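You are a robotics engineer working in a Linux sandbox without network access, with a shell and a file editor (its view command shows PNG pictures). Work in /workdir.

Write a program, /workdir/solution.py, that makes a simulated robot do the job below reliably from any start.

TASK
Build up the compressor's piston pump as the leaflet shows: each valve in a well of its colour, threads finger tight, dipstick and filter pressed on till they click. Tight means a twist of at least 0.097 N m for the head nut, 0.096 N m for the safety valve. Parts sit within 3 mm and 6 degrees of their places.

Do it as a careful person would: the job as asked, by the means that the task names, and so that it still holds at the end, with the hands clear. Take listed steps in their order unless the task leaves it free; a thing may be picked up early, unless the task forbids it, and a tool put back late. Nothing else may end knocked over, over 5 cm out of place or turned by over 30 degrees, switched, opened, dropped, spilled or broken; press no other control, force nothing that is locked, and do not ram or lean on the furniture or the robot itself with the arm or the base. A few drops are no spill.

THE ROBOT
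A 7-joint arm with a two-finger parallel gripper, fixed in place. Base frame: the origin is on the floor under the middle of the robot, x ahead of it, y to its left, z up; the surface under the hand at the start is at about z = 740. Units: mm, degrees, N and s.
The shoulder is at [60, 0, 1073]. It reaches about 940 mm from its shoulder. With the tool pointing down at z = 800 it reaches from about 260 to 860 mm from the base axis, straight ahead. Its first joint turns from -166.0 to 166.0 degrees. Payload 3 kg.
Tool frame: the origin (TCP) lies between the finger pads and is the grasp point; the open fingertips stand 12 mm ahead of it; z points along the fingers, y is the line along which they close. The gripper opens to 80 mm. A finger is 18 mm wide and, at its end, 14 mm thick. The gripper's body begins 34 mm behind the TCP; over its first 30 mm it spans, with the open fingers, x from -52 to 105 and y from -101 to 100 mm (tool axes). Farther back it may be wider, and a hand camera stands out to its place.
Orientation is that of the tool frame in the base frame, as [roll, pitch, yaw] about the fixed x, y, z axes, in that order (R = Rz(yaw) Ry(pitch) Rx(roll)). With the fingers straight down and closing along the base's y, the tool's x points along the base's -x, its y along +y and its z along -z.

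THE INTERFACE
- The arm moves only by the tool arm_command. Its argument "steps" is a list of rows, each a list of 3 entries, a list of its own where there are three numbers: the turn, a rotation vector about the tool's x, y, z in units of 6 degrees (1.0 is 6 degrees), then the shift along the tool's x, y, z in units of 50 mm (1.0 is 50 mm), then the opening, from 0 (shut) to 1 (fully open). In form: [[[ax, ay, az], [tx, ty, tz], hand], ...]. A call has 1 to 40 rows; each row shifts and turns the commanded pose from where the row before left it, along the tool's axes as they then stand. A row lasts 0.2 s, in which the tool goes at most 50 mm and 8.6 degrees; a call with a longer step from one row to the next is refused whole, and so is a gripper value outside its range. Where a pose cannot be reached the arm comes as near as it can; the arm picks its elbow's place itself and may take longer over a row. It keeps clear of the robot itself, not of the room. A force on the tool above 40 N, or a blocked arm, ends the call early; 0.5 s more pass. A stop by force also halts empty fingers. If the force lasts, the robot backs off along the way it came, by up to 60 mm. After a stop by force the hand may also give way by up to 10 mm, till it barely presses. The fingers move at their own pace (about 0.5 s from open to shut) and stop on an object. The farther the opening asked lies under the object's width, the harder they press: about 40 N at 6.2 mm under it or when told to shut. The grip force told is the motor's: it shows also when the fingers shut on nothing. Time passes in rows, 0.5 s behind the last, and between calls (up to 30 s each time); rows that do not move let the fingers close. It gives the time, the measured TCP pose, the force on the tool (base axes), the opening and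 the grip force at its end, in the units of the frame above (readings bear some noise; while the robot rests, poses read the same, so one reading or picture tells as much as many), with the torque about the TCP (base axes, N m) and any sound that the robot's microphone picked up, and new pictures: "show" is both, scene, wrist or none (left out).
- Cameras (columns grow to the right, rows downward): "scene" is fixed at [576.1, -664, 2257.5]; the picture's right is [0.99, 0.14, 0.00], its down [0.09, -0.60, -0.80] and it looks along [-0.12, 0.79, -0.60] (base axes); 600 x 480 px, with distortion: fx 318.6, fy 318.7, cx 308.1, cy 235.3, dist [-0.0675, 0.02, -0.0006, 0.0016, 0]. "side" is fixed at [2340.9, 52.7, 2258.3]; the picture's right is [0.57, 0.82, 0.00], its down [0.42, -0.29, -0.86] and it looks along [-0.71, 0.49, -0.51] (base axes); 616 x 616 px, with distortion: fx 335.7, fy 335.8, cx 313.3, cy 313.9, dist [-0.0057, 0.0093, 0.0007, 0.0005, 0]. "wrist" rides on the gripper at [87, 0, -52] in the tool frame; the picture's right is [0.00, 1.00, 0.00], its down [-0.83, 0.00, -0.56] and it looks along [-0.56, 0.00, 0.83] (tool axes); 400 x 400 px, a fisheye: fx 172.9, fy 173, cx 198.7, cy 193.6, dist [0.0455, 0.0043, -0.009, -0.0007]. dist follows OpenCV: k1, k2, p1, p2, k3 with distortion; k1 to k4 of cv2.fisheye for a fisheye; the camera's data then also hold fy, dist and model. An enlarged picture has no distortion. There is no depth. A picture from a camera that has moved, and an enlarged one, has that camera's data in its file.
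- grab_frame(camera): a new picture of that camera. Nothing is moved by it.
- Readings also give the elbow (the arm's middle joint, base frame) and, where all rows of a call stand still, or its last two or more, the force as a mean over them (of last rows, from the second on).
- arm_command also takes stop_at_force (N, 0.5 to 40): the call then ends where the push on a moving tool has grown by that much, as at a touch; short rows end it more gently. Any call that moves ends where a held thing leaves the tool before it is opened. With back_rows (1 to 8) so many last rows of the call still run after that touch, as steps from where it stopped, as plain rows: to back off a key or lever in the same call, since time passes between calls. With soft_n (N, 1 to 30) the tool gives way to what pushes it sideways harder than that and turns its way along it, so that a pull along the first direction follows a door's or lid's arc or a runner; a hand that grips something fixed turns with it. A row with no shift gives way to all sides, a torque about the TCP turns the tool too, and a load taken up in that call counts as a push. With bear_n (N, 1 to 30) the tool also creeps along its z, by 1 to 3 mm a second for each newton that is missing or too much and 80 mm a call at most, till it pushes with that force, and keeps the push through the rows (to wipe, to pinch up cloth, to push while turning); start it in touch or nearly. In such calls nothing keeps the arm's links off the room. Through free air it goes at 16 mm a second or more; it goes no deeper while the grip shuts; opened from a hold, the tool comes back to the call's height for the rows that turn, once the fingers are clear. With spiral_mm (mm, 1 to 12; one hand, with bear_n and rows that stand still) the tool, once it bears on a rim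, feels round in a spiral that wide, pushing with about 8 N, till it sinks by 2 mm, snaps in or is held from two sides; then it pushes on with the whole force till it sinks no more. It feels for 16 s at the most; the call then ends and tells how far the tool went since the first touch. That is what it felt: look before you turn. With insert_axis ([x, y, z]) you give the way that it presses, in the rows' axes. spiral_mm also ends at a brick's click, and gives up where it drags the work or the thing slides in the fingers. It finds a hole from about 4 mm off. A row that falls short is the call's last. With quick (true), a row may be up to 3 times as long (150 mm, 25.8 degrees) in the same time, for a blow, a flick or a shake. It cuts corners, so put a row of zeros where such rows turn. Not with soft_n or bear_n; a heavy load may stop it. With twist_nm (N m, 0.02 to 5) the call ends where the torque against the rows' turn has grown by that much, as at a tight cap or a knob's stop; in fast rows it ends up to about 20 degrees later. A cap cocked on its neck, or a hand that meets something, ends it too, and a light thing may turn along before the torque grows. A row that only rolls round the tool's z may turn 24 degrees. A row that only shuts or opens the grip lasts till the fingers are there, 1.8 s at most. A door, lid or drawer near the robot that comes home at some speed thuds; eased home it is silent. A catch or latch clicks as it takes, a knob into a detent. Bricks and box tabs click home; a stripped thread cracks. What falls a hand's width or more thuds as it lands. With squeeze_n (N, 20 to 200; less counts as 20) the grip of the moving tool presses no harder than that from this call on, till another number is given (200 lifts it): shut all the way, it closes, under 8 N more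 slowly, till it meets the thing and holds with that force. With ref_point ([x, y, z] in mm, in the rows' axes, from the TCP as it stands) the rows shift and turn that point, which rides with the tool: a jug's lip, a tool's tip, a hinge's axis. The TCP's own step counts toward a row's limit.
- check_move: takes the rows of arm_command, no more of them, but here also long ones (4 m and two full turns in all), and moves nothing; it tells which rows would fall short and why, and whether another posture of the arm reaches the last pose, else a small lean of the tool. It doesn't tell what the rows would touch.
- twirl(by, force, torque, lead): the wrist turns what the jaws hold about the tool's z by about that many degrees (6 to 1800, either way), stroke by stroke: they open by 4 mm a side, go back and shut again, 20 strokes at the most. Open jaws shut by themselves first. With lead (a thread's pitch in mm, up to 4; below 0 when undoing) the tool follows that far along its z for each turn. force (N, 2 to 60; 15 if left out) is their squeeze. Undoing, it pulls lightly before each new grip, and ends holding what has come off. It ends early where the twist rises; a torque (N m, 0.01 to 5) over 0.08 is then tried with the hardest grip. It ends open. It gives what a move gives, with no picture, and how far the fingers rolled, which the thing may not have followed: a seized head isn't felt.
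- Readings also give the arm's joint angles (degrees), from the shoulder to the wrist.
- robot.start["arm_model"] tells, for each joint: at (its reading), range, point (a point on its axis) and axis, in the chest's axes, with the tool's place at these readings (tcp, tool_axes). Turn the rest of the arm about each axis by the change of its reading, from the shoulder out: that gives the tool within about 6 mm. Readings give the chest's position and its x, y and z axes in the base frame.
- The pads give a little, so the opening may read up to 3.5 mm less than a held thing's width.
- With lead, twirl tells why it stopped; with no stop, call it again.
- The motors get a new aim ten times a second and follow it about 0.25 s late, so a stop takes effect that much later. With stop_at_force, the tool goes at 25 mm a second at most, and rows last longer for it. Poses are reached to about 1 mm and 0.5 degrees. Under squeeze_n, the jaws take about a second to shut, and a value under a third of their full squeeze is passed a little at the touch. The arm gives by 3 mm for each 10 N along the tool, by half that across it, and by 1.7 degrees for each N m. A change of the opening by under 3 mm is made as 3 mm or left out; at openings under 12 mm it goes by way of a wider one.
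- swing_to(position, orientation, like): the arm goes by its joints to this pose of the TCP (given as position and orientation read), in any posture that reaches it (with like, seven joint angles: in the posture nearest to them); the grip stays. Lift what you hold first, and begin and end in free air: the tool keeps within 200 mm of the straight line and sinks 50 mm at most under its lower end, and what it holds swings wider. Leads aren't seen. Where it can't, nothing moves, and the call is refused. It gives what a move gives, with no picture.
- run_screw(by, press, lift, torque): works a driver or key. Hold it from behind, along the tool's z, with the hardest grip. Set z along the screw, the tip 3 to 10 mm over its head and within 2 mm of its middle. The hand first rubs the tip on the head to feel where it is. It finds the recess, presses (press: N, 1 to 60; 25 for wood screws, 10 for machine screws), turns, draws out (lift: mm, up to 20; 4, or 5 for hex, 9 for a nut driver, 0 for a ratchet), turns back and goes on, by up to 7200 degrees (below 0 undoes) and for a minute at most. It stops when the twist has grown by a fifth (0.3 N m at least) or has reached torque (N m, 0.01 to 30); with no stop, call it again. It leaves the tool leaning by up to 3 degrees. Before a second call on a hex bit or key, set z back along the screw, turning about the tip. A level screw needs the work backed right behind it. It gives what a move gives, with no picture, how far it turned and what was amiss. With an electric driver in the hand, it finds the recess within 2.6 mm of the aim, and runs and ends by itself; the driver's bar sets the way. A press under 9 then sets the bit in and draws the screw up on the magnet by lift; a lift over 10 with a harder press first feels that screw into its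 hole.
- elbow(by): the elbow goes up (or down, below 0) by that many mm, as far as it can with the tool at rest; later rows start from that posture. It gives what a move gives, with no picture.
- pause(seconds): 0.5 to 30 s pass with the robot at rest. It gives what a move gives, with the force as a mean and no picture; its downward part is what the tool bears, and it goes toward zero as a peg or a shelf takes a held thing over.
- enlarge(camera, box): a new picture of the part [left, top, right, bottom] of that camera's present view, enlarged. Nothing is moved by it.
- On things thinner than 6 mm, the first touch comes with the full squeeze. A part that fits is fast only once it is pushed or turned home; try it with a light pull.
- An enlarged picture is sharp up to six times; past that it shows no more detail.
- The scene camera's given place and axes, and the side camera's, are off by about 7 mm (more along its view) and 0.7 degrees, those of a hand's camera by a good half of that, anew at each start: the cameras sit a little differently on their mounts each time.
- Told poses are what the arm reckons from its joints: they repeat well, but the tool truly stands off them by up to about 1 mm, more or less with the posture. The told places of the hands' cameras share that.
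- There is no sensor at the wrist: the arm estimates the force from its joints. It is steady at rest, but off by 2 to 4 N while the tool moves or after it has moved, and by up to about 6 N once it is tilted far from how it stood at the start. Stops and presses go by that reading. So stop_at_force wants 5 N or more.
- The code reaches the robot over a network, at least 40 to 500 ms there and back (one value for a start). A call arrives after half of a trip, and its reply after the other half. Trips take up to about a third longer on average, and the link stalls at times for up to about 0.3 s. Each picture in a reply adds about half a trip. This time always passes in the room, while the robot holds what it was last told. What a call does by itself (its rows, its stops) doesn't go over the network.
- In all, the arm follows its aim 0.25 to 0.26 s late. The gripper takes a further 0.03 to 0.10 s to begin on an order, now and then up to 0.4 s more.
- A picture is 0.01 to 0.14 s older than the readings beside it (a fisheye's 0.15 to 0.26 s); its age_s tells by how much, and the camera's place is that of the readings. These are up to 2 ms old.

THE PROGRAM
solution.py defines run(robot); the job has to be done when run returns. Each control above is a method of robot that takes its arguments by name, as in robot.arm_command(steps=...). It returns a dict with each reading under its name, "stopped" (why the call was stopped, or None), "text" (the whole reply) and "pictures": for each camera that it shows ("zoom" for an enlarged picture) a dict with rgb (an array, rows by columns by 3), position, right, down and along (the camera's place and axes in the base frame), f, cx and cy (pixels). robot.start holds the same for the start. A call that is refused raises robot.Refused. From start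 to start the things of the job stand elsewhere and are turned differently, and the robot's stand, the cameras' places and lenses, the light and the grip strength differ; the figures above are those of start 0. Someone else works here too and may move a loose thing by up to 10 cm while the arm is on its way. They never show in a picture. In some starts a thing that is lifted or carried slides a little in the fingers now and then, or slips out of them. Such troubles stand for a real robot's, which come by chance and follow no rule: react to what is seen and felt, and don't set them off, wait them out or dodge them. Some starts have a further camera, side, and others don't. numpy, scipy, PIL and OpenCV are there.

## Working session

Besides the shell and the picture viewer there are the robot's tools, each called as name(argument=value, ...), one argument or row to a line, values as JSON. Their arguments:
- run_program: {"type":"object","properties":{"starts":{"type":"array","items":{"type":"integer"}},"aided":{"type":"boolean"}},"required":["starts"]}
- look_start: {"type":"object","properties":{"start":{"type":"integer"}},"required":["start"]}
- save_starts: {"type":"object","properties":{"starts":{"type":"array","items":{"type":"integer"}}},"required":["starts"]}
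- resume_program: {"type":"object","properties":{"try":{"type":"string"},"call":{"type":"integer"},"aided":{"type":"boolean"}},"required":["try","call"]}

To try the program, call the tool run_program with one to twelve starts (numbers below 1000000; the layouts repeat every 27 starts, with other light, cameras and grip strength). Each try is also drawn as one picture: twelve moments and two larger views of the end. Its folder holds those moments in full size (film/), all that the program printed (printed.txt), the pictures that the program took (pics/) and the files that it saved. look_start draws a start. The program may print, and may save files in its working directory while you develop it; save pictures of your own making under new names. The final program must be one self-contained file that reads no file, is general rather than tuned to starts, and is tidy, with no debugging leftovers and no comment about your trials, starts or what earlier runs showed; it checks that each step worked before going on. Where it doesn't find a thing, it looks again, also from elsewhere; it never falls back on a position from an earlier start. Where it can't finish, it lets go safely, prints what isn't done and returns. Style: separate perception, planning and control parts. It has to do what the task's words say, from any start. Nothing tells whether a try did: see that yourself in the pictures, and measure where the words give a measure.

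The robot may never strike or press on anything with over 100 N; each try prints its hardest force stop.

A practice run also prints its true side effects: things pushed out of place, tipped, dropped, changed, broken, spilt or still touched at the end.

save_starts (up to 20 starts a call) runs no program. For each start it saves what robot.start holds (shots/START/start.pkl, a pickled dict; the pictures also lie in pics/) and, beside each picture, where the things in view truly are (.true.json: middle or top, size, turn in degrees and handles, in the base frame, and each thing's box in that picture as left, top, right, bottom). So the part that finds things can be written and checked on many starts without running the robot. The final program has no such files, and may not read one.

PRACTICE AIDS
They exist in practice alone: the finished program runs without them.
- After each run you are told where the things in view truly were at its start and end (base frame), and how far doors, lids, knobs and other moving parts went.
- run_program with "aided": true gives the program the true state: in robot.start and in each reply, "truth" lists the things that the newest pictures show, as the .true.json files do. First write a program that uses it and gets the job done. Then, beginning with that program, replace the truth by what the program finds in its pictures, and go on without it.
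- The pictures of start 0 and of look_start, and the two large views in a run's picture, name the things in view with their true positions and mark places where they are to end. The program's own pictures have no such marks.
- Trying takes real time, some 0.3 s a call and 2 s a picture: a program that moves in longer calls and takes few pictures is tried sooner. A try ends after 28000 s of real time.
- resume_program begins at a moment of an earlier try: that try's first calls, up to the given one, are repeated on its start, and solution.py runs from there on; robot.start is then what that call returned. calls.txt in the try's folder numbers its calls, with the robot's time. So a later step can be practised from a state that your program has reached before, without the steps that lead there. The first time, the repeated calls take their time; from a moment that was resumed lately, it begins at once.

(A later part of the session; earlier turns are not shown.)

```bash
cd /workdir && cat src/a_geometry.py src/b_shapes.py src/c_models.py src/c_q_kinds.py
```

```text
"""Builds up the compressor's piston pump as its leaflet shows.

The file has five parts: geometry, the models of the parts, perception, planning, control and
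the job itself. Lengths are in mm, angles in degrees and forces in N.
"""
import copy
import functools
import itertools
from dataclasses import dataclass, field

import cv2
import numpy as np
from scipy.ndimage import maximum_filter1d, minimum_filter1d
from scipy.spatial.transform import Rotation

# ======================================================================================
# Geometry
# ======================================================================================

X, Y, Z = np.eye(3)


def turn(vector):
    """The rotation matrix of a rotation vector in degrees."""
    return Rotation.from_rotvec(vector, degrees=True).as_matrix()


def turn_vector(matrix):
    return Rotation.from_matrix(matrix).as_rotvec(degrees=True)


def unit(vector):
    return vector / np.maximum(np.linalg.norm(vector, axis=-1, keepdims=True), 1e-9)


def heading(angle):
    """The level unit vector at this angle from the base's x."""
    return np.array([np.cos(np.radians(angle)), np.sin(np.radians(angle)), 0.0])


def bearing(vector):
    return np.degrees(np.arctan2(vector[1], vector[0]))


def wrap(angle, period=360.0):
    return (angle + period / 2) % period - period / 2


def swing(start, end):
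    """The shortest rotation vector that takes one unit vector to another."""
    normal = np.cross(start, end)
    return unit(normal) * np.degrees(np.arctan2(np.linalg.norm(normal), start @ end))


def fingers_down(azimuth):
    """The tool's axes with the fingers straight down and the hand camera facing that way."""
    return turn(azimuth * Z) @ np.diag([-1.0, 1.0, -1.0])


class Pose:
    """A rigid placement. With @ it places another pose, or points."""

    def __init__(self, position=(0, 0, 0), axes=None):
        self.p = np.array(position, float)
        self.R = np.eye(3) if axes is None else np.array(axes, float)

    @classmethod
    def level(cls, position, yaw):
        return cls(position, turn(yaw * Z))

    def __matmul__(self, other):
        if isinstance(other, Pose):
            return Pose(self.R @ other.p + self.p, self.R @ other.R)
        return np.asarray(other, float) @ self.R.T + self.p

    def inverse(self):
        return Pose(-self.R.T @ self.p, self.R.T)

    def shifted(self, offset):
        """This pose moved along the axes that it is given in."""
        return Pose(self.p + offset, self.R)

    def nudged(self, step):
        """This pose moved along its own axes (step[:3]) and turned about them (step[3:])."""
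        return self @ Pose(step[:3], turn(step[3:]))

    def angle_to(self, other):
        return np.linalg.norm(turn_vector(self.R.T @ other.R))

    @property
    def yaw(self):
        return bearing(self.R[:, 0])

    @property
    def tilt(self):
        return np.degrees(np.arccos(np.clip(self.R[2, 2], -1, 1)))


# ======================================================================================
# Shapes: the room that things take and the edges that they show
# ======================================================================================

BRIGHT, DARK, EITHER = 1, -1, 0  # how the inside of an edge looks against its outside


class Solid:
    """A box, or the upright cylinder that fills it."""

    def __init__(self, low, high, is_round=False):
        low, high = np.minimum(low, high).astype(float), np.maximum(low, high).astype(float)
        self.middle, self.half, self.is_round = (low + high) / 2, (high - low) / 2, is_round

    def hides(self, points, eye):
        """Tells for each point whether this solid stands between it and the eye."""
        half = np.maximum(self.half - 0.35, 0.05)
        start, ray = points - self.middle, eye - points
        ray = np.where(np.abs(ray) < 1e-9, 1e-9, ray)
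        one, other = (-half - start) / ray, (half - start) / ray
        enter, leave = np.minimum(one, other).max(1), np.maximum(one, other).min(1)
        if self.is_round:
            square = (ray[:, :2] ** 2).sum(1)
            nearest = -(ray[:, :2] * start[:, :2]).sum(1) / square
            miss = ((start[:, :2] + nearest[:, None] * ray[:, :2]) ** 2).sum(1)
            chord = np.sqrt(np.maximum(half[0] ** 2 - miss, 0) / square)
            enter, leave = np.maximum(enter, nearest - chord), np.minimum(leave, nearest + chord)
        return np.maximum(enter, 0) < np.minimum(leave, 1)

    def distance(self, points):
        """How far each point lies outside (above 0) or inside (below 0)."""
        offset = points - self.middle
        gap = np.abs(offset) - self.half
        if self.is_round:
            gap = np.c_[np.hypot(offset[:, 0], offset[:, 1]) - self.half[0], gap[:, 2]]
        return np.linalg.norm(np.maximum(gap, 0), axis=1) + np.minimum(gap.max(1), 0)

    def skin(self, spacing):
        """Points all over the surface."""
        counts = np.maximum(np.ceil(2 * self.half / spacing), 1).astype(int) + 1
        points = np.stack(np.meshgrid(*[np.linspace(-1, 1, n) for n in counts]), -1).reshape(-1, 3)
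        points = points[np.abs(points).max(1) == 1]
        if self.is_round:
            points[:, :2] = unit(points[:, :2]) * np.abs(points[:, :2]).max(1, keepdims=True)
        return self.middle + points * self.half


def block(length, width, bottom, top, x=0.0, y=0.0):
    return Solid((x - length / 2, y - width / 2, bottom), (x + length / 2, y + width / 2, top))


def post(radius, bottom, top, x=0.0, y=0.0):
    return Solid((x - radius, y - radius, bottom), (x + radius, y + radius, top), is_round=True)


def segment(start, end, look=EITHER, spacing=2.0):
    """Samples of a straight edge: rows of point, direction and look. Its inside is to the left."""
    start, end = np.array(start, float), np.array(end, float)
    count = max(3, int(np.linalg.norm(end - start) / spacing))
    along = (np.arange(count)[:, None] + 0.5) / count
    return np.c_[start + along * (end - start), np.tile([*unit(end - start), look], (count, 1))]


def ring(radius, z, look=EITHER, x=0.0, y=0.0):
    """Samples of a level circle."""
    angles = np.linspace(0, 2 * np.pi, int(16 + 2.5 * radius), endpoint=False)
    cos, sin, one = np.cos(angles), np.sin(angles), np.ones_like(angles)
    return np.c_[x + radius * cos, y + radius * sin, z * one, -sin, cos, 0 * one, look * one]


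def polygon(corners, z, look=EITHER, cut=0.0, spacing=2.0):
    """Samples of a level polygon's sides, less a cut at each corner."""
    corners = np.c_[corners, np.full(len(corners), z)]
    return np.vstack([segment(a + cut * unit(b - a), b - cut * unit(b - a), look, spacing)
                      for a, b in zip(corners, np.roll(corners, -1, 0))])


def rectangle(length, width, z, look=EITHER, cut=0.5, x=0.0, y=0.0):
    corners = np.array([(1, 1), (-1, 1), (-1, -1), (1, -1)]) * (length / 2, width / 2) + (x, y)
    return polygon(corners, z, look, cut, spacing=2.5)


def hexagon(across_flats, z, look=EITHER):
    corners = [heading(a)[:2] * across_flats / np.sqrt(3) for a in range(0, 360, 60)]
    return polygon(corners, z, look, cut=0.6, spacing=0.8)


class Shape:
    """Solids, the edges on them, and the posts among them whose flanks show as edges too."""

    def __init__(self, solids, edges=(), flanks=()):
        self.solids, self.flanks = list(solids), list(flanks)
        self.edges = np.vstack([np.zeros((0, 7)), *edges])
        self.low = np.min([solid.middle - solid.half for solid in self.solids], axis=0)
        self.high = np.max([solid.middle + solid.half for solid in self.solids], axis=0)
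        self.radius = np.linalg.norm(np.maximum(-self.low, self.high))

    def edges_from(self, eye):
        edges = [self.edges]
        for flank in self.flanks:
            toward = (eye - flank.middle) * (1, 1, 0)
            angle = np.degrees(np.arccos(min(1.0, flank.half[0] / np.linalg.norm(toward))))
            for side in (1, -1):
                middle = flank.middle + flank.half[0] * heading(bearing(toward) + side * angle)
                reach = side * (flank.half[2] - 0.5) * Z
                edges.append(segment(middle - reach, middle + reach, spacing=1.0))
        return np.vstack(edges)

    def skin(self, spacing):
        return np.vstack([solid.skin(spacing) for solid in self.solids])


@dataclass(eq=False)
class Body:
    """A shape at a place."""
    shape: Shape
    pose: Pose

    def hides(self, points, eye):
        local = self.pose.inverse()
        points, eye = local @ points, local @ eye
        return np.any([solid.hides(points, eye) for solid in self.shape.solids], axis=0)

    def distance(self, points):
        points = self.pose.inverse() @ points
        return np.min([solid.distance(points) for solid in self.shape.solids], axis=0)

    def room(self, points, enough):
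        """The least distance to any of these points, counted no farther than is enough."""
        local = self.pose.inverse() @ points
        near = np.all((local > self.shape.low - enough) & (local < self.shape.high + enough), axis=1)
        return min(enough, self.distance(points[near]).min()) if near.any() else enough

    def corners(self):
        return self.pose @ self.shape.skin(np.inf)


# ======================================================================================
# Models: the hand, the pump and its parts
# ======================================================================================

SHOULDER = np.array([60.0, 0.0, 1073.0])
FINGERTIP = 12.0  # how far the fingertips stand ahead of the TCP
FULL_OPENING = 80.0
PALM = [Solid((-13, -97, -34), (13, 97, -37)), Solid((-17, -101, -37), (17, 101, -44)),
        Solid((-20, -102, -44), (20, 102, -64)),
        Solid((-25, -100, -64), (25, 100, -90)), Solid((-31, -98, -90), (31, 104, -116)),
        Solid((-52, -17, -45), (-20, 17, -84)), Solid((-38, -88, -116), (38, 100, -150)),
        post(46, -230, -116)]
CAMERA = [Body(Shape([block(25, 26, -12.5, 12.5)]), Pose((92.5, 0, -68), turn(-34 * Y))),
          Body(Shape([block(60, 10, -5, 5)]), Pose((54, 0, -85), turn(-20 * Y)))]
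# In the wrist's frame z is the axis of the sixth joint, and x points along the forearm.
WRIST_SKIN = np.vstack([post(50, -46, 128).skin(8), Solid((0, -35, 55), (170, 35, 122)).skin(10),
                        post(56, 120, 330).skin(12)[:, ::-1]])


def hand_shape(opening):
    """The hand in the tool's frame. Its edges are those of the dark pads on the light fingers."""
    solids, edges = [], []
    for side in (1, -1):
        def across(y):
            return side * (opening / 2 + y)
        solids += [Solid((-9, across(0), -6), (9, across(14), FINGERTIP)),
                   Solid((-10, across(8.5), -15), (10, across(20), -6)),
                   Solid((-10.5, across(12), -34), (10.5, across(26), -15))]
        for start, end, look in (((8.75, across(9.37), -5), (8.75, across(9.37), 9), DARK),
                                 ((-6.7, across(8.2), -6), (5.7, across(8.2), -6), DARK),
                                 ((8.75, across(8.4), -6), (8.75, across(2), -6), EITHER),
                                 ((-8.8, across(1), -6), (-8.8, across(7.4), -6), EITHER),
                                 ((8.75, across(13), 9.05), (8.75, across(1), 9.05), EITHER)):
            edges.append(segment(*(start, end)[::side], look, spacing=0.8))
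    return Shape(solids + PALM, edges)


@functools.lru_cache
def hand_skin(opening):
    """Points all over the hand and its camera, in the tool's frame."""
    return np.vstack([solid.skin(7 if solid in PALM else 3) for solid in hand_shape(opening).solids]
                     + [body.pose @ body.shape.skin(4) for body in CAMERA])


# The pump's frame: the origin is the middle of the deck, x points at the dipstick's hole.
# A part's frame has the pump's axes when it is fitted, and its origin in its underside.
DECK_HEIGHT = 112.0
STUDS = [(56.0, -19.0), (-51.0, 19.0), (-56.0, -19.0), (51.0, 19.0)]
STUD_TOP = 48.8
OIL_HOLE = (97.3, 0.0, -56.7)
WELLS = [(x, y) for y in (12.5, -12.5) for x in (20.0, -20.0)]
BOSS, SPIGOT = 24.0, -17.0


def slab(height, edges, solids=()):
    """One of the layers that go over the four studs."""
    holes = [ring(4.3, height, DARK, x, y) for x, y in STUDS]
    return Shape([block(132, 56, 0, height), *solids],
                 [rectangle(132.2, 56.3, height, cut=9), *holes, *edges])


def turned(posts, edges, solids=()):
    """A part made of posts, given as radius, bottom and top, one upon the other."""
    posts = [post(*sizes) for sizes in posts]
    return Shape([*posts, *solids], edges, flanks=posts)


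PUMP = Shape(
    [block(132, 56, -8, -0.7), block(138, 66, -47, -8), block(150, 76, -105.5, -47),
     block(245, 125, -DECK_HEIGHT, -105.5), block(36, 42, -105.5, OIL_HOLE[2], x=93.5),
     block(34, 60, -105.5, -56, x=-92), block(34, 44, -105.5, -42, x=-92),
     block(22, 10, -105.5, -76, 48, -42),
     *[post(8, -105.5, -100, x, y) for x in (-108, 108) for y in (-49, 49)],
     *[post(4, 0, STUD_TOP - 1.3, x, y) for x, y in STUDS]],
    [rectangle(132.2, 56.3, -0.7, cut=10), ring(5.9, OIL_HOLE[2], DARK, x=OIL_HOLE[0]),
     *[ring(17.9, -0.7, DARK, x) for x in (-20, 20)],
     *[ring(2.7, STUD_TOP, EITHER, x, y) for x, y in STUDS]])
COPPER_GASKET = slab(1.5, [ring(17.7, 1.5, EITHER, x) for x in (-20, 20)])
HEAD_GASKET = slab(1.5, [rectangle(67.5, 22.3, 1.5, EITHER, 2, y=y) for y in (-12.7, 12.7)])
VALVE_PLATE = slab(10, [*[ring(11, 10, DARK, x, y) for x, y in WELLS],
                        *[rectangle(9.8, 11.8, 10, EITHER, 1, 1.9 * x, y) for x, y in WELLS]])
HEAD = slab(26, [ring(9.8, 39.2, EITHER, BOSS), ring(5.15, 39.2, DARK, BOSS),
                 ring(4.25, 54.2, DARK, SPIGOT), ring(5.7, 54.2, EITHER, SPIGOT)],
            [post(10, 26, 39.2, BOSS), post(12, 26, 41.5, SPIGOT), post(7, 41.5, 53.5, SPIGOT)])
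VALVE = turned([(10, 0, 5.8), (8.5, 5.8, 13.5)],
               [ring(10, 0), ring(10, 5.8), ring(8.5, 5.8), ring(8.5, 13.5), ring(2.65, 15.05)])
NUT = Shape([post(6.5, 0, 10)], [hexagon(12.7, 0), hexagon(12.15, 10), ring(4.3, 10, DARK)])
SAFETY_VALVE = turned([(6.45, 22, 37.8), (3.4, 37.8, 43.5)],
                      [hexagon(17, 10), hexagon(17, 21.8), ring(6.45, 37.8), ring(3.3, 44)],
                      [post(5, 0, 10), post(8.5, 10, 21.8)])
DIPSTICK = turned([(1.85, -35, -11), (5.15, -7.5, 0), (10, 0, 4.1), (7, 4.1, 38)],
                  [ring(1, -35.8), ring(3, -10.8), ring(10, 0), ring(10, 4.1), ring(7, 38), ring(5.1, 40)])
FILTER_BASE = Shape([post(25, 0, 4.3), post(21.9, 4.3, 10.7), post(9, 4.3, 18)],
                    [ring(25, 0), ring(25, 4.3), ring(21.9, 10.7), ring(20, 10.7, DARK),
                     ring(9, 18, BRIGHT), ring(7.2, 18, DARK)])
ELEMENT = Shape([post(18, 0, 22)], [ring(18, 0), ring(18, 22, BRIGHT), ring(10.65, 22, DARK)])
COVER = turned([(24.9, 0, 28)],
               [ring(24.8, 0), ring(25, 28), ring(16, 28.3, BRIGHT), ring(11.8, 28.3, DARK)])
BLOCK = Shape([block(48, 116, 0, 40)])
GASKET_REST = Shape([block(14, 96, -14, -0.5, x) for x in (-43, 43)])
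LEAFLET = Shape([*[block(436, 206 - 11 * k, 22 * k, 22 * k + 22, y=97 + 5.5 * k) for k in range(12)],
                 block(1500, 20, 0, 450, y=200)])  # with the bench's backboard behind it

# Each paint is a range of log(red / green), log(blue / green) and log(brightness), taken
# against the bench's own colour.
PAINTS = {
    "bench": ((-0.12, 0.13), (-0.15, 0.10), (-1.2, 0.42)),
    "mint": ((-0.35, 0.02), (-0.12, 0.12), (0.30, 2)),
    "copper": ((0.40, 2), (-2, -0.22), (-0.2, 2)),
    "wood": ((0.32, 0.65), (-0.24, 0.05), (-0.8, 0.5)),
    "brass": ((0.10, 0.70), (-2, -0.12), (-0.6, 2)),
    "gilt": ((0.20, 2), (-2, -0.14), (-0.6, 2)),
    "yellow": ((0.15, 0.50), (-2, -0.40), (-0.3, 2)),
    "blue": ((-2, 0.14), (0.30, 2), (-1.2, 2)),
    "red": ((0.52, 3), (-0.10, 0.45), (-1.2, 2)),
    "light": ((0.12, 0.34), (0.00, 0.29), (0.15, 2)),
    "grey": ((0.12, 0.34), (0.04, 0.29), (-2, 2)),
    "dusky": ((0.11, 0.36), (0.04, 0.29), (-2, 0.10)),
    "steel": ((-0.05, 0.34), (-0.05, 0.29), (0.05, 2)),
    "dark": ((-2, 2), (-2, 2), (-4, -0.25)),
    "unlit": ((-2, 2), (-2, 2), (-4, 0.25)),
}


def dots(xs, ys, z):
    return np.array([(x, y, z) for x in xs for y in ys], float)


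def circle(radius, z, x=0.0, y=0.0):
    return np.array([radius * heading(angle) + (x, y, z) for angle in range(0, 360, 30)])


def margin(length, width, z):
    return rectangle(length, width, z)[::6, :3]


def leaflet_look(side):
    """One lower corner of the leaflet."""
    along, rise = side * np.arange(204, 0, -25), np.array([(0, 0.53 * z, z) for z in (10, 30, 50)])
    return [("light", dots(along, [3], 6)), ("bench", dots(along, [-7], 0)),
            ("light", rise + side * 205 * X), ("bench", rise + side * 219 * X)]


@dataclass(eq=False)
class Kind:
    """A sort of thing: its shape, and how it looks and lies when it is on the bench.

    A look is a list of paints, each with the points that have it. These points and the resting
    pose are given in a level frame on the bench. The thing is the same after a turn by period.
    """
    name: str
    shape: Shape
    looks: list
    count: int = 1
    period: float = 360.0
    resting: Pose = field(default_factory=Pose)

    @property
    def has_heading(self):
        return self.period == 360 or self.resting.tilt > 1

    def spread(self, reach, yaw):
        """How far a resting thing may be from a guess that is good to this reach and yaw."""
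        lying = self.resting.tilt > 1
        return reach, reach, 4 if lying else 1, 0, 10 * lying, yaw if self.period or lying else 0


ROUND = 0.0
SLAB_ENDS = dots((-44, 44, -62, 62), (-7, 0, 7), 0)
PUMP_KIND = Kind("pump", PUMP, [[
    ("red", circle(11, 55.3, x=OIL_HOLE[0])), ("dark", circle(2.5, 55.3, x=OIL_HOLE[0])),
    ("grey", dots((-60, -44, 0, 44, 60), (-24, -8, 8, 24), 111.3)),
    ("grey", dots((-119, 119), (-58, 58), 6.5)), ("bench", margin(266, 146, 3))]],
    resting=Pose(DECK_HEIGHT * Z))
LEAFLET_KIND = Kind("leaflet", LEAFLET, [leaflet_look(1), leaflet_look(-1)])
BLOCK_KIND = Kind("drilled block", BLOCK, [[
    ("wood", dots((0, -19, 19), (0, -53, -16, 16, 53), 40)), ("bench", margin(70, 138, 35))]])
COPPER_KIND = Kind("copper gasket", COPPER_GASKET, [[
    ("copper", SLAB_ENDS + 15.5 * Z), ("copper", dots((-20, 0, 20), (-24, 24), 15.5)),
    ("unlit", dots((-26, -14, 14, 26), (-8, 8), 15.5)), ("bench", margin(146, 70, 15))]],
    resting=Pose(14 * Z))
MINT_KIND = Kind("head gasket", HEAD_GASKET, [[
    ("mint", SLAB_ENDS + 15.5 * Z), ("mint", dots((-40, 40), (-23, 23), 15.5)),
    ("unlit", dots((-26, 0, 26), (-12, 12), 15.5)), ("bench", margin(146, 70, 15))]],
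    resting=Pose(14 * Z))
PLATE_KIND = Kind("valve plate", VALVE_PLATE, [[
    ("blue", dots((38, -38, 28, -28, 12, -12), [12.5], 10)),
    ("red", dots((38, -38, 28, -28, 12, -12), [-12.5], 10)),
    ("light", dots((-62, -49, 0, 49, 62), (-7, 7), 10)), ("bench", margin(150, 74, 8))]])
HEAD_KIND = Kind("cylinder head", HEAD, [[
    ("light", SLAB_ENDS + 26 * Z), ("light", dots((-42, 42), (-24, 24), 26)),
    ("grey", dots((-34, -20, 5, 20, 36), (-19, -13, 13, 19), 26)),
    ("light", circle(7.5, 39.2, x=BOSS)), ("bench", margin(152, 76, 20))]])
VALVE_KINDS = {colour: Kind(f"{colour} valve", VALVE, [[
    (colour, circle(6.2, 13.5)), ("bench", circle(19, 7))]], count=2, period=ROUND)
    for colour in ("blue", "red")}
NUT_KIND = Kind("head nut", NUT, [[
    ("brass", circle(5.4, 10)), ("dark", circle(1.2, 9)), ("bench", circle(13.5, 5))]],
    count=4, period=60)
SAFETY_KIND = Kind("safety valve", SAFETY_VALVE, [[
    ("gilt", np.vstack([dots([0], [0], z) for z in range(72, 42, -3)])), ("brass", circle(7, 48)),
    ("wood", np.vstack([circle(20, 40), circle(16, 40)])), ("bench", circle(50, 30))]],
    period=60, resting=Pose(31 * Z))
DIPSTICK_KIND = Kind("dipstick", DIPSTICK, [[
    ("yellow", dots((-20, -35, -28, -10, -2), (0, -4, 4), 13)),
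    ("yellow", dots((-2, 3, 6), (-2, 2), 13)), ("steel", dots(range(14, 33, 3), [0], 12)),
    ("bench", dots((16, 24, 32), (-7, 7), 8))]],
    period=ROUND, resting=Pose(10.5 * Z, turn(-95 * Y)))
BASE_KIND = Kind("filter base", FILTER_BASE, [[
    ("dusky", circle(14, 6)), ("dark", circle(14, 6)), ("dusky", circle(21, 9)),
    ("bench", circle(33, 5))]], period=ROUND)
ELEMENT_KIND = Kind("filter element", ELEMENT, [[
    ("light", circle(13, 22)), ("light", circle(16.5, 22)), ("unlit", circle(6, 22)),
    ("bench", circle(28, 14))]], period=ROUND)
COVER_KIND = Kind("filter cover", COVER, [[
    ("light", circle(13.9, 28)), ("dusky", circle(20.5, 28)), ("dusky", circle(6, 28)),
    ("bench", circle(35, 18))]], period=ROUND)
BENCH_KINDS = [LEAFLET_KIND, COPPER_KIND, MINT_KIND, PLATE_KIND, HEAD_KIND, SAFETY_KIND, BLOCK_KIND,
               COVER_KIND, BASE_KIND, ELEMENT_KIND, DIPSTICK_KIND, *VALVE_KINDS.values(), NUT_KIND]
```

```bash
cd /workdir && cat src/d_perception.py src/d_spot.py src/d_z_scene.py
```

```text
# ======================================================================================
# Perception
# ======================================================================================

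class Picture:
    """An undistorted picture from the hand camera, with the hand as it stood then."""

    def __init__(self, data, tool, mount, opening):
        self.rgb = data["rgb"]
        self.focal, self.centre = data["f"], np.array([data["cx"], data["cy"]])
        self.tool, self.camera = tool, tool @ mount
        self.hand = Body(hand_shape(opening), tool)
        self.smooth = cv2.GaussianBlur(self.rgb.astype(np.float32), (0, 0), 0.7)

    def pixels(self, points):
        """Where points that are given in the camera's frame show."""
        return self.focal * points[..., :2] / np.maximum(points[..., 2:], 1.0) + self.centre

    def project(self, points):
        return self.pixels(self.camera.inverse() @ points)

    def contains(self, pixels, margin=3):
        size = np.array(self.rgb.shape[1::-1])
        return np.all((pixels > margin) & (pixels < size - 1 - margin), axis=-1)

    def shows(self, points, bodies=()):
        """Tells for each point whether it is in view, past the hand and these bodies."""
        seen = self.contains(self.project(points))
        is_hand = any(body.shape is self.hand.shape for body in bodies)
        for body in bodies if is_hand else (self.hand, *bodies):
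            seen &= ~body.hides(points, self.camera.p)
        return seen

    def on_level(self, pixels, z):
        """The points at this height that show at these pixels."""
        rays = np.c_[(pixels - self.centre) / self.focal, np.ones(len(pixels))] @ self.camera.R.T
        return self.camera.p + rays * (z - self.camera.p[2]) / np.minimum(rays[:, 2:], -1e-3)


def sample(image, pixels):
    """An image's values at a table of pixels."""
    pixels = pixels.astype(np.float32)
    return cv2.remap(image, pixels[..., 0], pixels[..., 1], cv2.INTER_LINEAR,
                     borderMode=cv2.BORDER_REPLICATE)


class Sight:
    """The edges of one body that one picture should show, and where it does show them.

    The edges are kept in a frame that moves with the body; placements are that frame's.
    """

    def __init__(self, picture, body, others=(), frame=None):
        self.picture = picture
        edges = body.shape.edges_from(body.pose.inverse() @ picture.camera.p)
        edges = edges[picture.shows(body.pose @ edges[:, :3], [body, *others])]
        inner = Pose() if frame is None else frame.inverse() @ body.pose
        self.edges = np.c_[inner @ edges[:, :3], edges[:, 3:6] @ inner.R.T, edges[:, 6]]
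        self.found = np.zeros(len(edges), bool)
        self.spots = self.normals = np.zeros((len(edges), 2))
        self.reach = 0.0

    def trace(self, placement):
        """The edges' pixels and inward normals, for a body so placed in the camera's frame."""
        pixels = self.picture.pixels(placement @ self.edges[:, :3])
        ahead = self.picture.pixels(placement @ (self.edges[:, :3] + 0.1 * self.edges[:, 3:6]))
        return pixels, unit(ahead - pixels)[:, ::-1] * (1, -1)

    def scores(self, placement, steps, slack):
        """How well the edges match, to within a slack in mm, after each of these nudges."""
        turns = placement.R @ turn(steps[:, 3:])
        edges = self.edges[::1 + len(self.edges) // 150]
        points = np.einsum("hij,nj->hni", turns, edges[:, :3]) + (placement @ steps[:, None, :3])
        pixels = self.picture.pixels(points)
        ahead = self.picture.pixels(points + np.einsum("hij,nj->hni", turns, edges[:, 3:6]))
        width = max(1.5, slack * self.picture.focal / np.median(points[..., 2]))
        across = width * unit(ahead - pixels)[..., ::-1] * (1, -1)
        step = (sample(self.picture.smooth, pixels + across)
                - sample(self.picture.smooth, pixels - across))
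        strength = np.sqrt((step ** 2).mean(2)) * (step.sum(2) * edges[:, 6] >= 0)
        return (strength ** 2 / (strength ** 2 + 15 ** 2) * self.picture.contains(pixels)).mean(1)

    def search(self, placement, reach):
        """Looks across each edge, this many mm each way, for a step in colour."""
        pixels, self.normals = self.trace(placement)
        depth = np.median((placement @ self.edges[:, :3])[:, 2])
        self.reach = float(np.clip(reach * self.picture.focal / depth, 2.5, 30))
        offsets = np.arange(-self.reach, self.reach + 0.1, 0.5)
        lines = pixels[:, None] + offsets[:, None] * self.normals[:, None]
        beside = self.normals[:, None, ::-1] * (1, -1)
        profiles = np.mean([sample(self.picture.smooth, lines + k * beside) for k in (-1, 0, 1)], 0)
        steps, offsets = profiles[:, 2:] - profiles[:, :-2], offsets[1:-1]
        strength = np.sqrt((steps ** 2).mean(2)) * (steps.sum(2) * self.edges[:, 6:] >= 0)
        before, here, after = strength[:, :-2], strength[:, 1:-1], strength[:, 2:]
        peaks = here * ((here >= before) & (here >= after))
        best = np.argmax(np.sqrt(peaks) * np.exp(-(offsets[1:-1] / self.reach) ** 2), axis=1)
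        before, here, after, peak = (a[np.arange(len(best)), best]
                                     for a in (before, here, after, peaks))
        fine = np.clip((before - after) / np.minimum(before - 2 * here + after, -1e-6), -2, 2) / 4
        self.spots = pixels + (offsets[best + 1] + fine)[:, None] * self.normals
        self.found = (peak > 2.5) & self.picture.contains(self.spots)

    def errors(self, placement):
        """How many pixels each edge lies off the step that was found for it."""
        pixels = self.picture.pixels(placement @ self.edges[:, :3])
        return ((pixels - self.spots) * self.normals).sum(1)[self.found]


def fit_edges(sights, placements, spread, reaches):
    """Finds the numbers for which placements(numbers) lays each sight's edges on its picture.

    The numbers are expected within about the spread of zero; a spread of zero fixes one.
    Returns them, and for each sight the share of its edges that then agree with the picture.
    """
    spread = np.array(spread, float)
    free, numbers = np.flatnonzero(spread), np.zeros(len(spread))
    used = [i for i, sight in enumerate(sights) if len(sight.edges) > 5]
    if not used:
        return numbers, np.zeros(len(sights))

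    def errors(values):
        placed = placements(values)
        return np.concatenate([sights[i].errors(placed[i]) for i in used])

    for reach in reaches:
        placed = placements(numbers)
        for i in used:
            sights[i].search(placed[i], reach)
        scale = np.concatenate([np.full(sights[i].found.sum(), max(0.6, sights[i].reach / 5))
                                for i in used])
        now = errors(numbers)
        slopes = np.array([errors(numbers + 0.01 * step) - now
                           for step in np.eye(len(spread))[free]]).T / 0.01
        change, prior = np.zeros(len(free)), 1 / spread[free] ** 2
        for _ in range(6):
            weighted = slopes.T / (1 + ((now + slopes @ change) / scale) ** 2) / (4 * scale) ** 2
            change = -np.linalg.solve(weighted @ slopes + np.diag(prior),
                                      weighted @ now + prior * numbers[free])
        numbers[free] += change
    agreement = np.zeros(len(sights))
    for i in used:
        off = np.abs(sights[i].errors(placements(numbers)[i]))
        agreement[i] = (off < max(1.0, sights[i].reach / 3)).sum() / len(sights[i].edges)
    return numbers, agreement


def refine(body, pictures, spread, others=(), frame=None):
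    """Moves a body a little, along and about a frame's axes or its own, to match the pictures.

    Returns its pose and the share of its edges that agree.
    """
    frame = frame or body.pose
    inner = frame.inverse() @ body.pose
    for reaches in ((3, 2, 1.2), (0.8, 0.5)):
        sights = [Sight(picture, Body(body.shape, frame @ inner), others, frame)
                  for picture in pictures]
        views = [picture.camera.inverse() @ frame for picture in pictures]
        step, agreement = fit_edges(sights, lambda s: [view.nudged(s) for view in views],
                                    spread, reaches)
        frame = frame.nudged(step)
    return frame @ inner, np.average(agreement, weights=[len(s.edges) + 1e-9 for s in sights])


def locate(body, pictures, spread, others=(), frame=None, slack=1.2):
    """Like refine, for a body that may be anywhere within the spread."""
    frame = frame or body.pose
    sights = [Sight(picture, body, others, frame) for picture in pictures]
    sights = [sight for sight in sights if len(sight.edges) > 5]
    if not sights:
        return body.pose, 0.0
    steps = np.random.default_rng(0).uniform(-1, 1, (3000, 6)) * spread
    steps[0], steps[1:500] = 0, steps[1:500] / 3
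    scores = sum(sight.scores(sight.picture.camera.inverse() @ frame, steps, slack)
                 for sight in sights)
    fits = []
    for _ in range(4):
        step = steps[np.argmax(scores)]
        scores[np.all(np.abs(steps - step) <= np.array(spread) / 4, axis=1)] = 0
        moved = frame.nudged(step)
        guess = Body(body.shape, moved @ frame.inverse() @ body.pose)
        fits.append(refine(guess, pictures, spread, others, moved))
    return max(fits, key=lambda fit: fit[1])


def rough_mount(picture):
    """Where the hand camera sits, to about a millimetre, from a picture of the fingers."""
    hand, agreement = locate(picture.hand, [picture], (9, 9, 24, 0, 0, 0), frame=picture.camera)
    return hand.inverse() @ picture.camera, agreement


def calibrate(mount, pump, finger_pictures, pump_pictures):
    """Finds how the hand camera truly sits, and the pump's pose, from pictures of both."""
    for reaches in ((3, 2, 2), (2, 1.2, 0.7, 0.5, 0.5)):
        for picture in finger_pictures + pump_pictures:
            picture.camera = picture.tool @ mount
        sights = [Sight(picture, Body(PUMP, pump)) for picture in pump_pictures]
        sights += [Sight(picture, picture.hand) for picture in finger_pictures]

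        def placements(numbers):
            camera, placed = mount.nudged(numbers[:6]), pump.nudged(numbers[6:12])
            sags = numbers[12:].reshape(-1, 3)
            return ([(picture.tool.shifted(sag) @ camera).inverse() @ placed
                     for picture, sag in zip(pump_pictures, sags)]
                    + [camera.inverse()] * len(finger_pictures))

        spread = [6, 6, 6, 1, 1, 1, 8, 8, 8, 0, 0, 4] + [0.3] * 3 * len(pump_pictures)
        numbers, agreement = fit_edges(sights, placements, spread, reaches)
        mount, pump = mount.nudged(numbers[:6]), pump.nudged(numbers[6:12])
    return mount, pump, agreement


def bench_colour(pictures):
    colours = np.vstack([picture.smooth[::4, ::4].reshape(-1, 3) for picture in pictures])
    red, green, blue = colours.T
    return np.median(colours[(green > 1.08 * red) & (green > 1.02 * blue)], axis=0)


class Paints:
    """Which paints a picture shows where."""

    def __init__(self, picture, bench):
        self.picture = picture
        red, green, blue = np.log((picture.smooth + 8) / (bench + 8)).transpose(2, 0, 1)
        tones = np.dstack([red - green, blue - green, (red + green + blue) / 3])
        grid = np.mgrid[2:red.shape[0]:4, 2:red.shape[1]:4][::-1].transpose(1, 2, 0)
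        clear = ~picture.hand.hides(picture.on_level(grid.reshape(-1, 2), 0), picture.camera.p)
        clear = cv2.resize(clear.reshape(grid.shape[:2]).astype(np.float32), red.shape[::-1]) > 0.9
        self.masks = {name: np.float32(cv2.inRange(tones, *np.transpose(ranges)) & clear)
                      for name, ranges in PAINTS.items()}

    def share(self, paint, points):
        """For each row of points, the share that has this paint."""
        pixels = self.picture.project(points)
        return (sample(self.masks[paint], pixels) * self.picture.contains(pixels, 0)).mean(-1)

    def match(self, look, places, level):
        """How well a look fits at each of these places: rows of x, y and yaw."""
        scores = np.ones(len(places))
        for paint, points in look:
            alive = np.flatnonzero(scores > 0.15)[:30000]
            if len(alive):
                spots = np.c_[places[alive, :2], np.full(len(alive), level)][:, None]
                turns = turn(np.outer(places[alive, 2], Z))
                share = self.share(paint, spots + np.einsum("hij,nj->hni", turns, points))
                scores[alive] *= np.interp(share, (0, 0.7, 1), (0, 0.9, 1)) if paint == "bench" else share
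        return scores

    def spot(self, kind, level):
        """Where things of this kind show on a bench at this level: scores and poses."""
        found, rng = [], np.random.default_rng(0)
        for look in kind.looks:
            paint, points = look[0]
            pixels = np.argwhere(self.masks[paint])[:, ::-1]
            pixels = rng.permutation(pixels)[:1500 if kind.has_heading else 6000]
            size = np.ptp(np.vstack([points for _, points in look])[:, :2], axis=0).max()
            yaws = np.arange(0, 360, min(10, 1200 / size) if kind.has_heading else 360)
            anchors = self.picture.on_level(pixels, level + points[0, 2])
            places = np.vstack([np.c_[(anchors - turn(yaw * Z) @ points[0])[:, :2],
                                      np.full(len(anchors), yaw)] for yaw in yaws])
            scores = np.concatenate([self.match(look, places[first:first + 30000], level)
                                     for first in range(0, len(places), 30000)] or [[]])
            for _ in range(kind.count + 2):
                if not np.any(scores > 0.15):
                    break
                best = places[np.argmax(scores)]
                scores[np.hypot(*(places - best)[:, :2].T) < size / 3] = 0
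                for spread in (1.0, 0.5):
                    steps = rng.normal(0, spread, (400, 3)) * (2.5, 2.5, 400 / size * kind.has_heading)
                    near = self.match(look, best + steps, level)
                    best = best + np.average(steps, axis=0, weights=near ** 12 + 1e-30)
                score = max(self.match(look, best[None], level)[0], np.sort(near)[-10])
                found.append((score, Pose.level((*best[:2], level), best[2]) @ kind.resting))
        return sorted(found, key=lambda item: -item[0])


@dataclass(eq=False)
class Thing(Body):
    kind: Kind

    def measure(self, picture, reach, yaw, others):
        """Fits the thing's edges where it rests. Returns its pose and their agreement."""
        frame = self.pose @ Pose(axes=self.kind.resting.R.T)
        return locate(self, [picture], self.kind.spread(reach, yaw), others, frame)


class Scene:
    """What is known to be where."""

    def __init__(self):
        self.level = 740.0  # the bench's top
        self.colour = None  # the bench's colour
        self.pump = None
        self.fixtures = [Body(Shape([post(115, 0, 1200)]), Pose(SHOULDER * (1, 1, 0)))]
        self.loose, self.fitted = [], []
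        self.views = []

    def bodies(self, without=None):
        return [body for body in self.fixtures + self.loose + self.fitted if body is not without]

    def of_kind(self, kind):
        return [thing for thing in self.loose if thing.kind is kind]

    def lacks(self, kind):
        return sum(thing.kind is kind for thing in self.loose + self.fitted) < kind.count

    def explains(self, pose, picture):
        """Whether a known body stands where a thing seems to be, or in front of that place."""
        foot = (pose.p + 5 * Z)[None]
        return any(body.hides(foot, picture.camera.p)[0] or body.distance(foot)[0] < 2
                   for body in self.bodies())

    def add(self, thing):
        """Takes in a thing, in place of any smaller ones that were mere spots on it."""
        self.loose = [other for other in self.loose if other.kind is SAFETY_KIND
                      or thing.distance((other.pose.p + 5 * Z)[None])[0] > 0] + [thing]
        if thing.kind in (COPPER_KIND, MINT_KIND):
            self.fixtures.append(Body(GASKET_REST, thing.pose))

    def forget(self, thing):
        holders = self.of_kind(BLOCK_KIND) if thing.kind is SAFETY_KIND else []
        self.loose = [other for other in self.loose if other not in (thing, *holders)]

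    def room(self, points, enough, without=None):
        """The least distance from any body to any of these points, up to what is enough."""
        low, high = points.min(0) - enough, points.max(0) + enough
        return min((body.room(points, enough) for body in self.bodies(without)
                    if np.linalg.norm(body.pose.p - np.clip(body.pose.p, low, high)) < body.shape.radius),
                   default=enough)

    def is_bare(self, points):
        """Tells for each row of points whether the bare bench was seen at all of them."""
        seen = np.any([view.share("bench", points.reshape(-1, 1, 3)) > 0.9 for view in self.views], axis=0)
        return seen.reshape(points.shape[:2]).mean(1) > 0.95


class Relief:
    """A map of how high the things in a scene stand, each made wider by a margin."""

    CELL, SIZE = 2.5, 1000

    def __init__(self, scene, without, margin):
        self.heights = np.full((self.SIZE, self.SIZE), scene.level, np.float32)
        outlines = [body.pose @ solid.skin(8 if solid.is_round else np.inf)
                    for body in scene.bodies(without) for solid in body.shape.solids]
        for points in sorted(outlines, key=lambda points: points[:, 2].max()):
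            cv2.fillConvexPoly(self.heights, cv2.convexHull(self.cells(points)), points[:, 2].max())
        width = 2 * round(margin / self.CELL) + 1
        self.heights = cv2.dilate(self.heights, cv2.getStructuringElement(cv2.MORPH_ELLIPSE, (width, width)))

    def cells(self, points):
        return np.int32(np.clip(np.round(points[:, :2] / self.CELL + self.SIZE / 2), 0, self.SIZE - 1))

    def under(self, points):
        columns, rows = self.cells(points).T
        return self.heights[rows, columns]

    def depth(self, points):
        """How far these points have to be lifted till all are clear."""
        return np.max(self.under(points) - points[:, 2])
```

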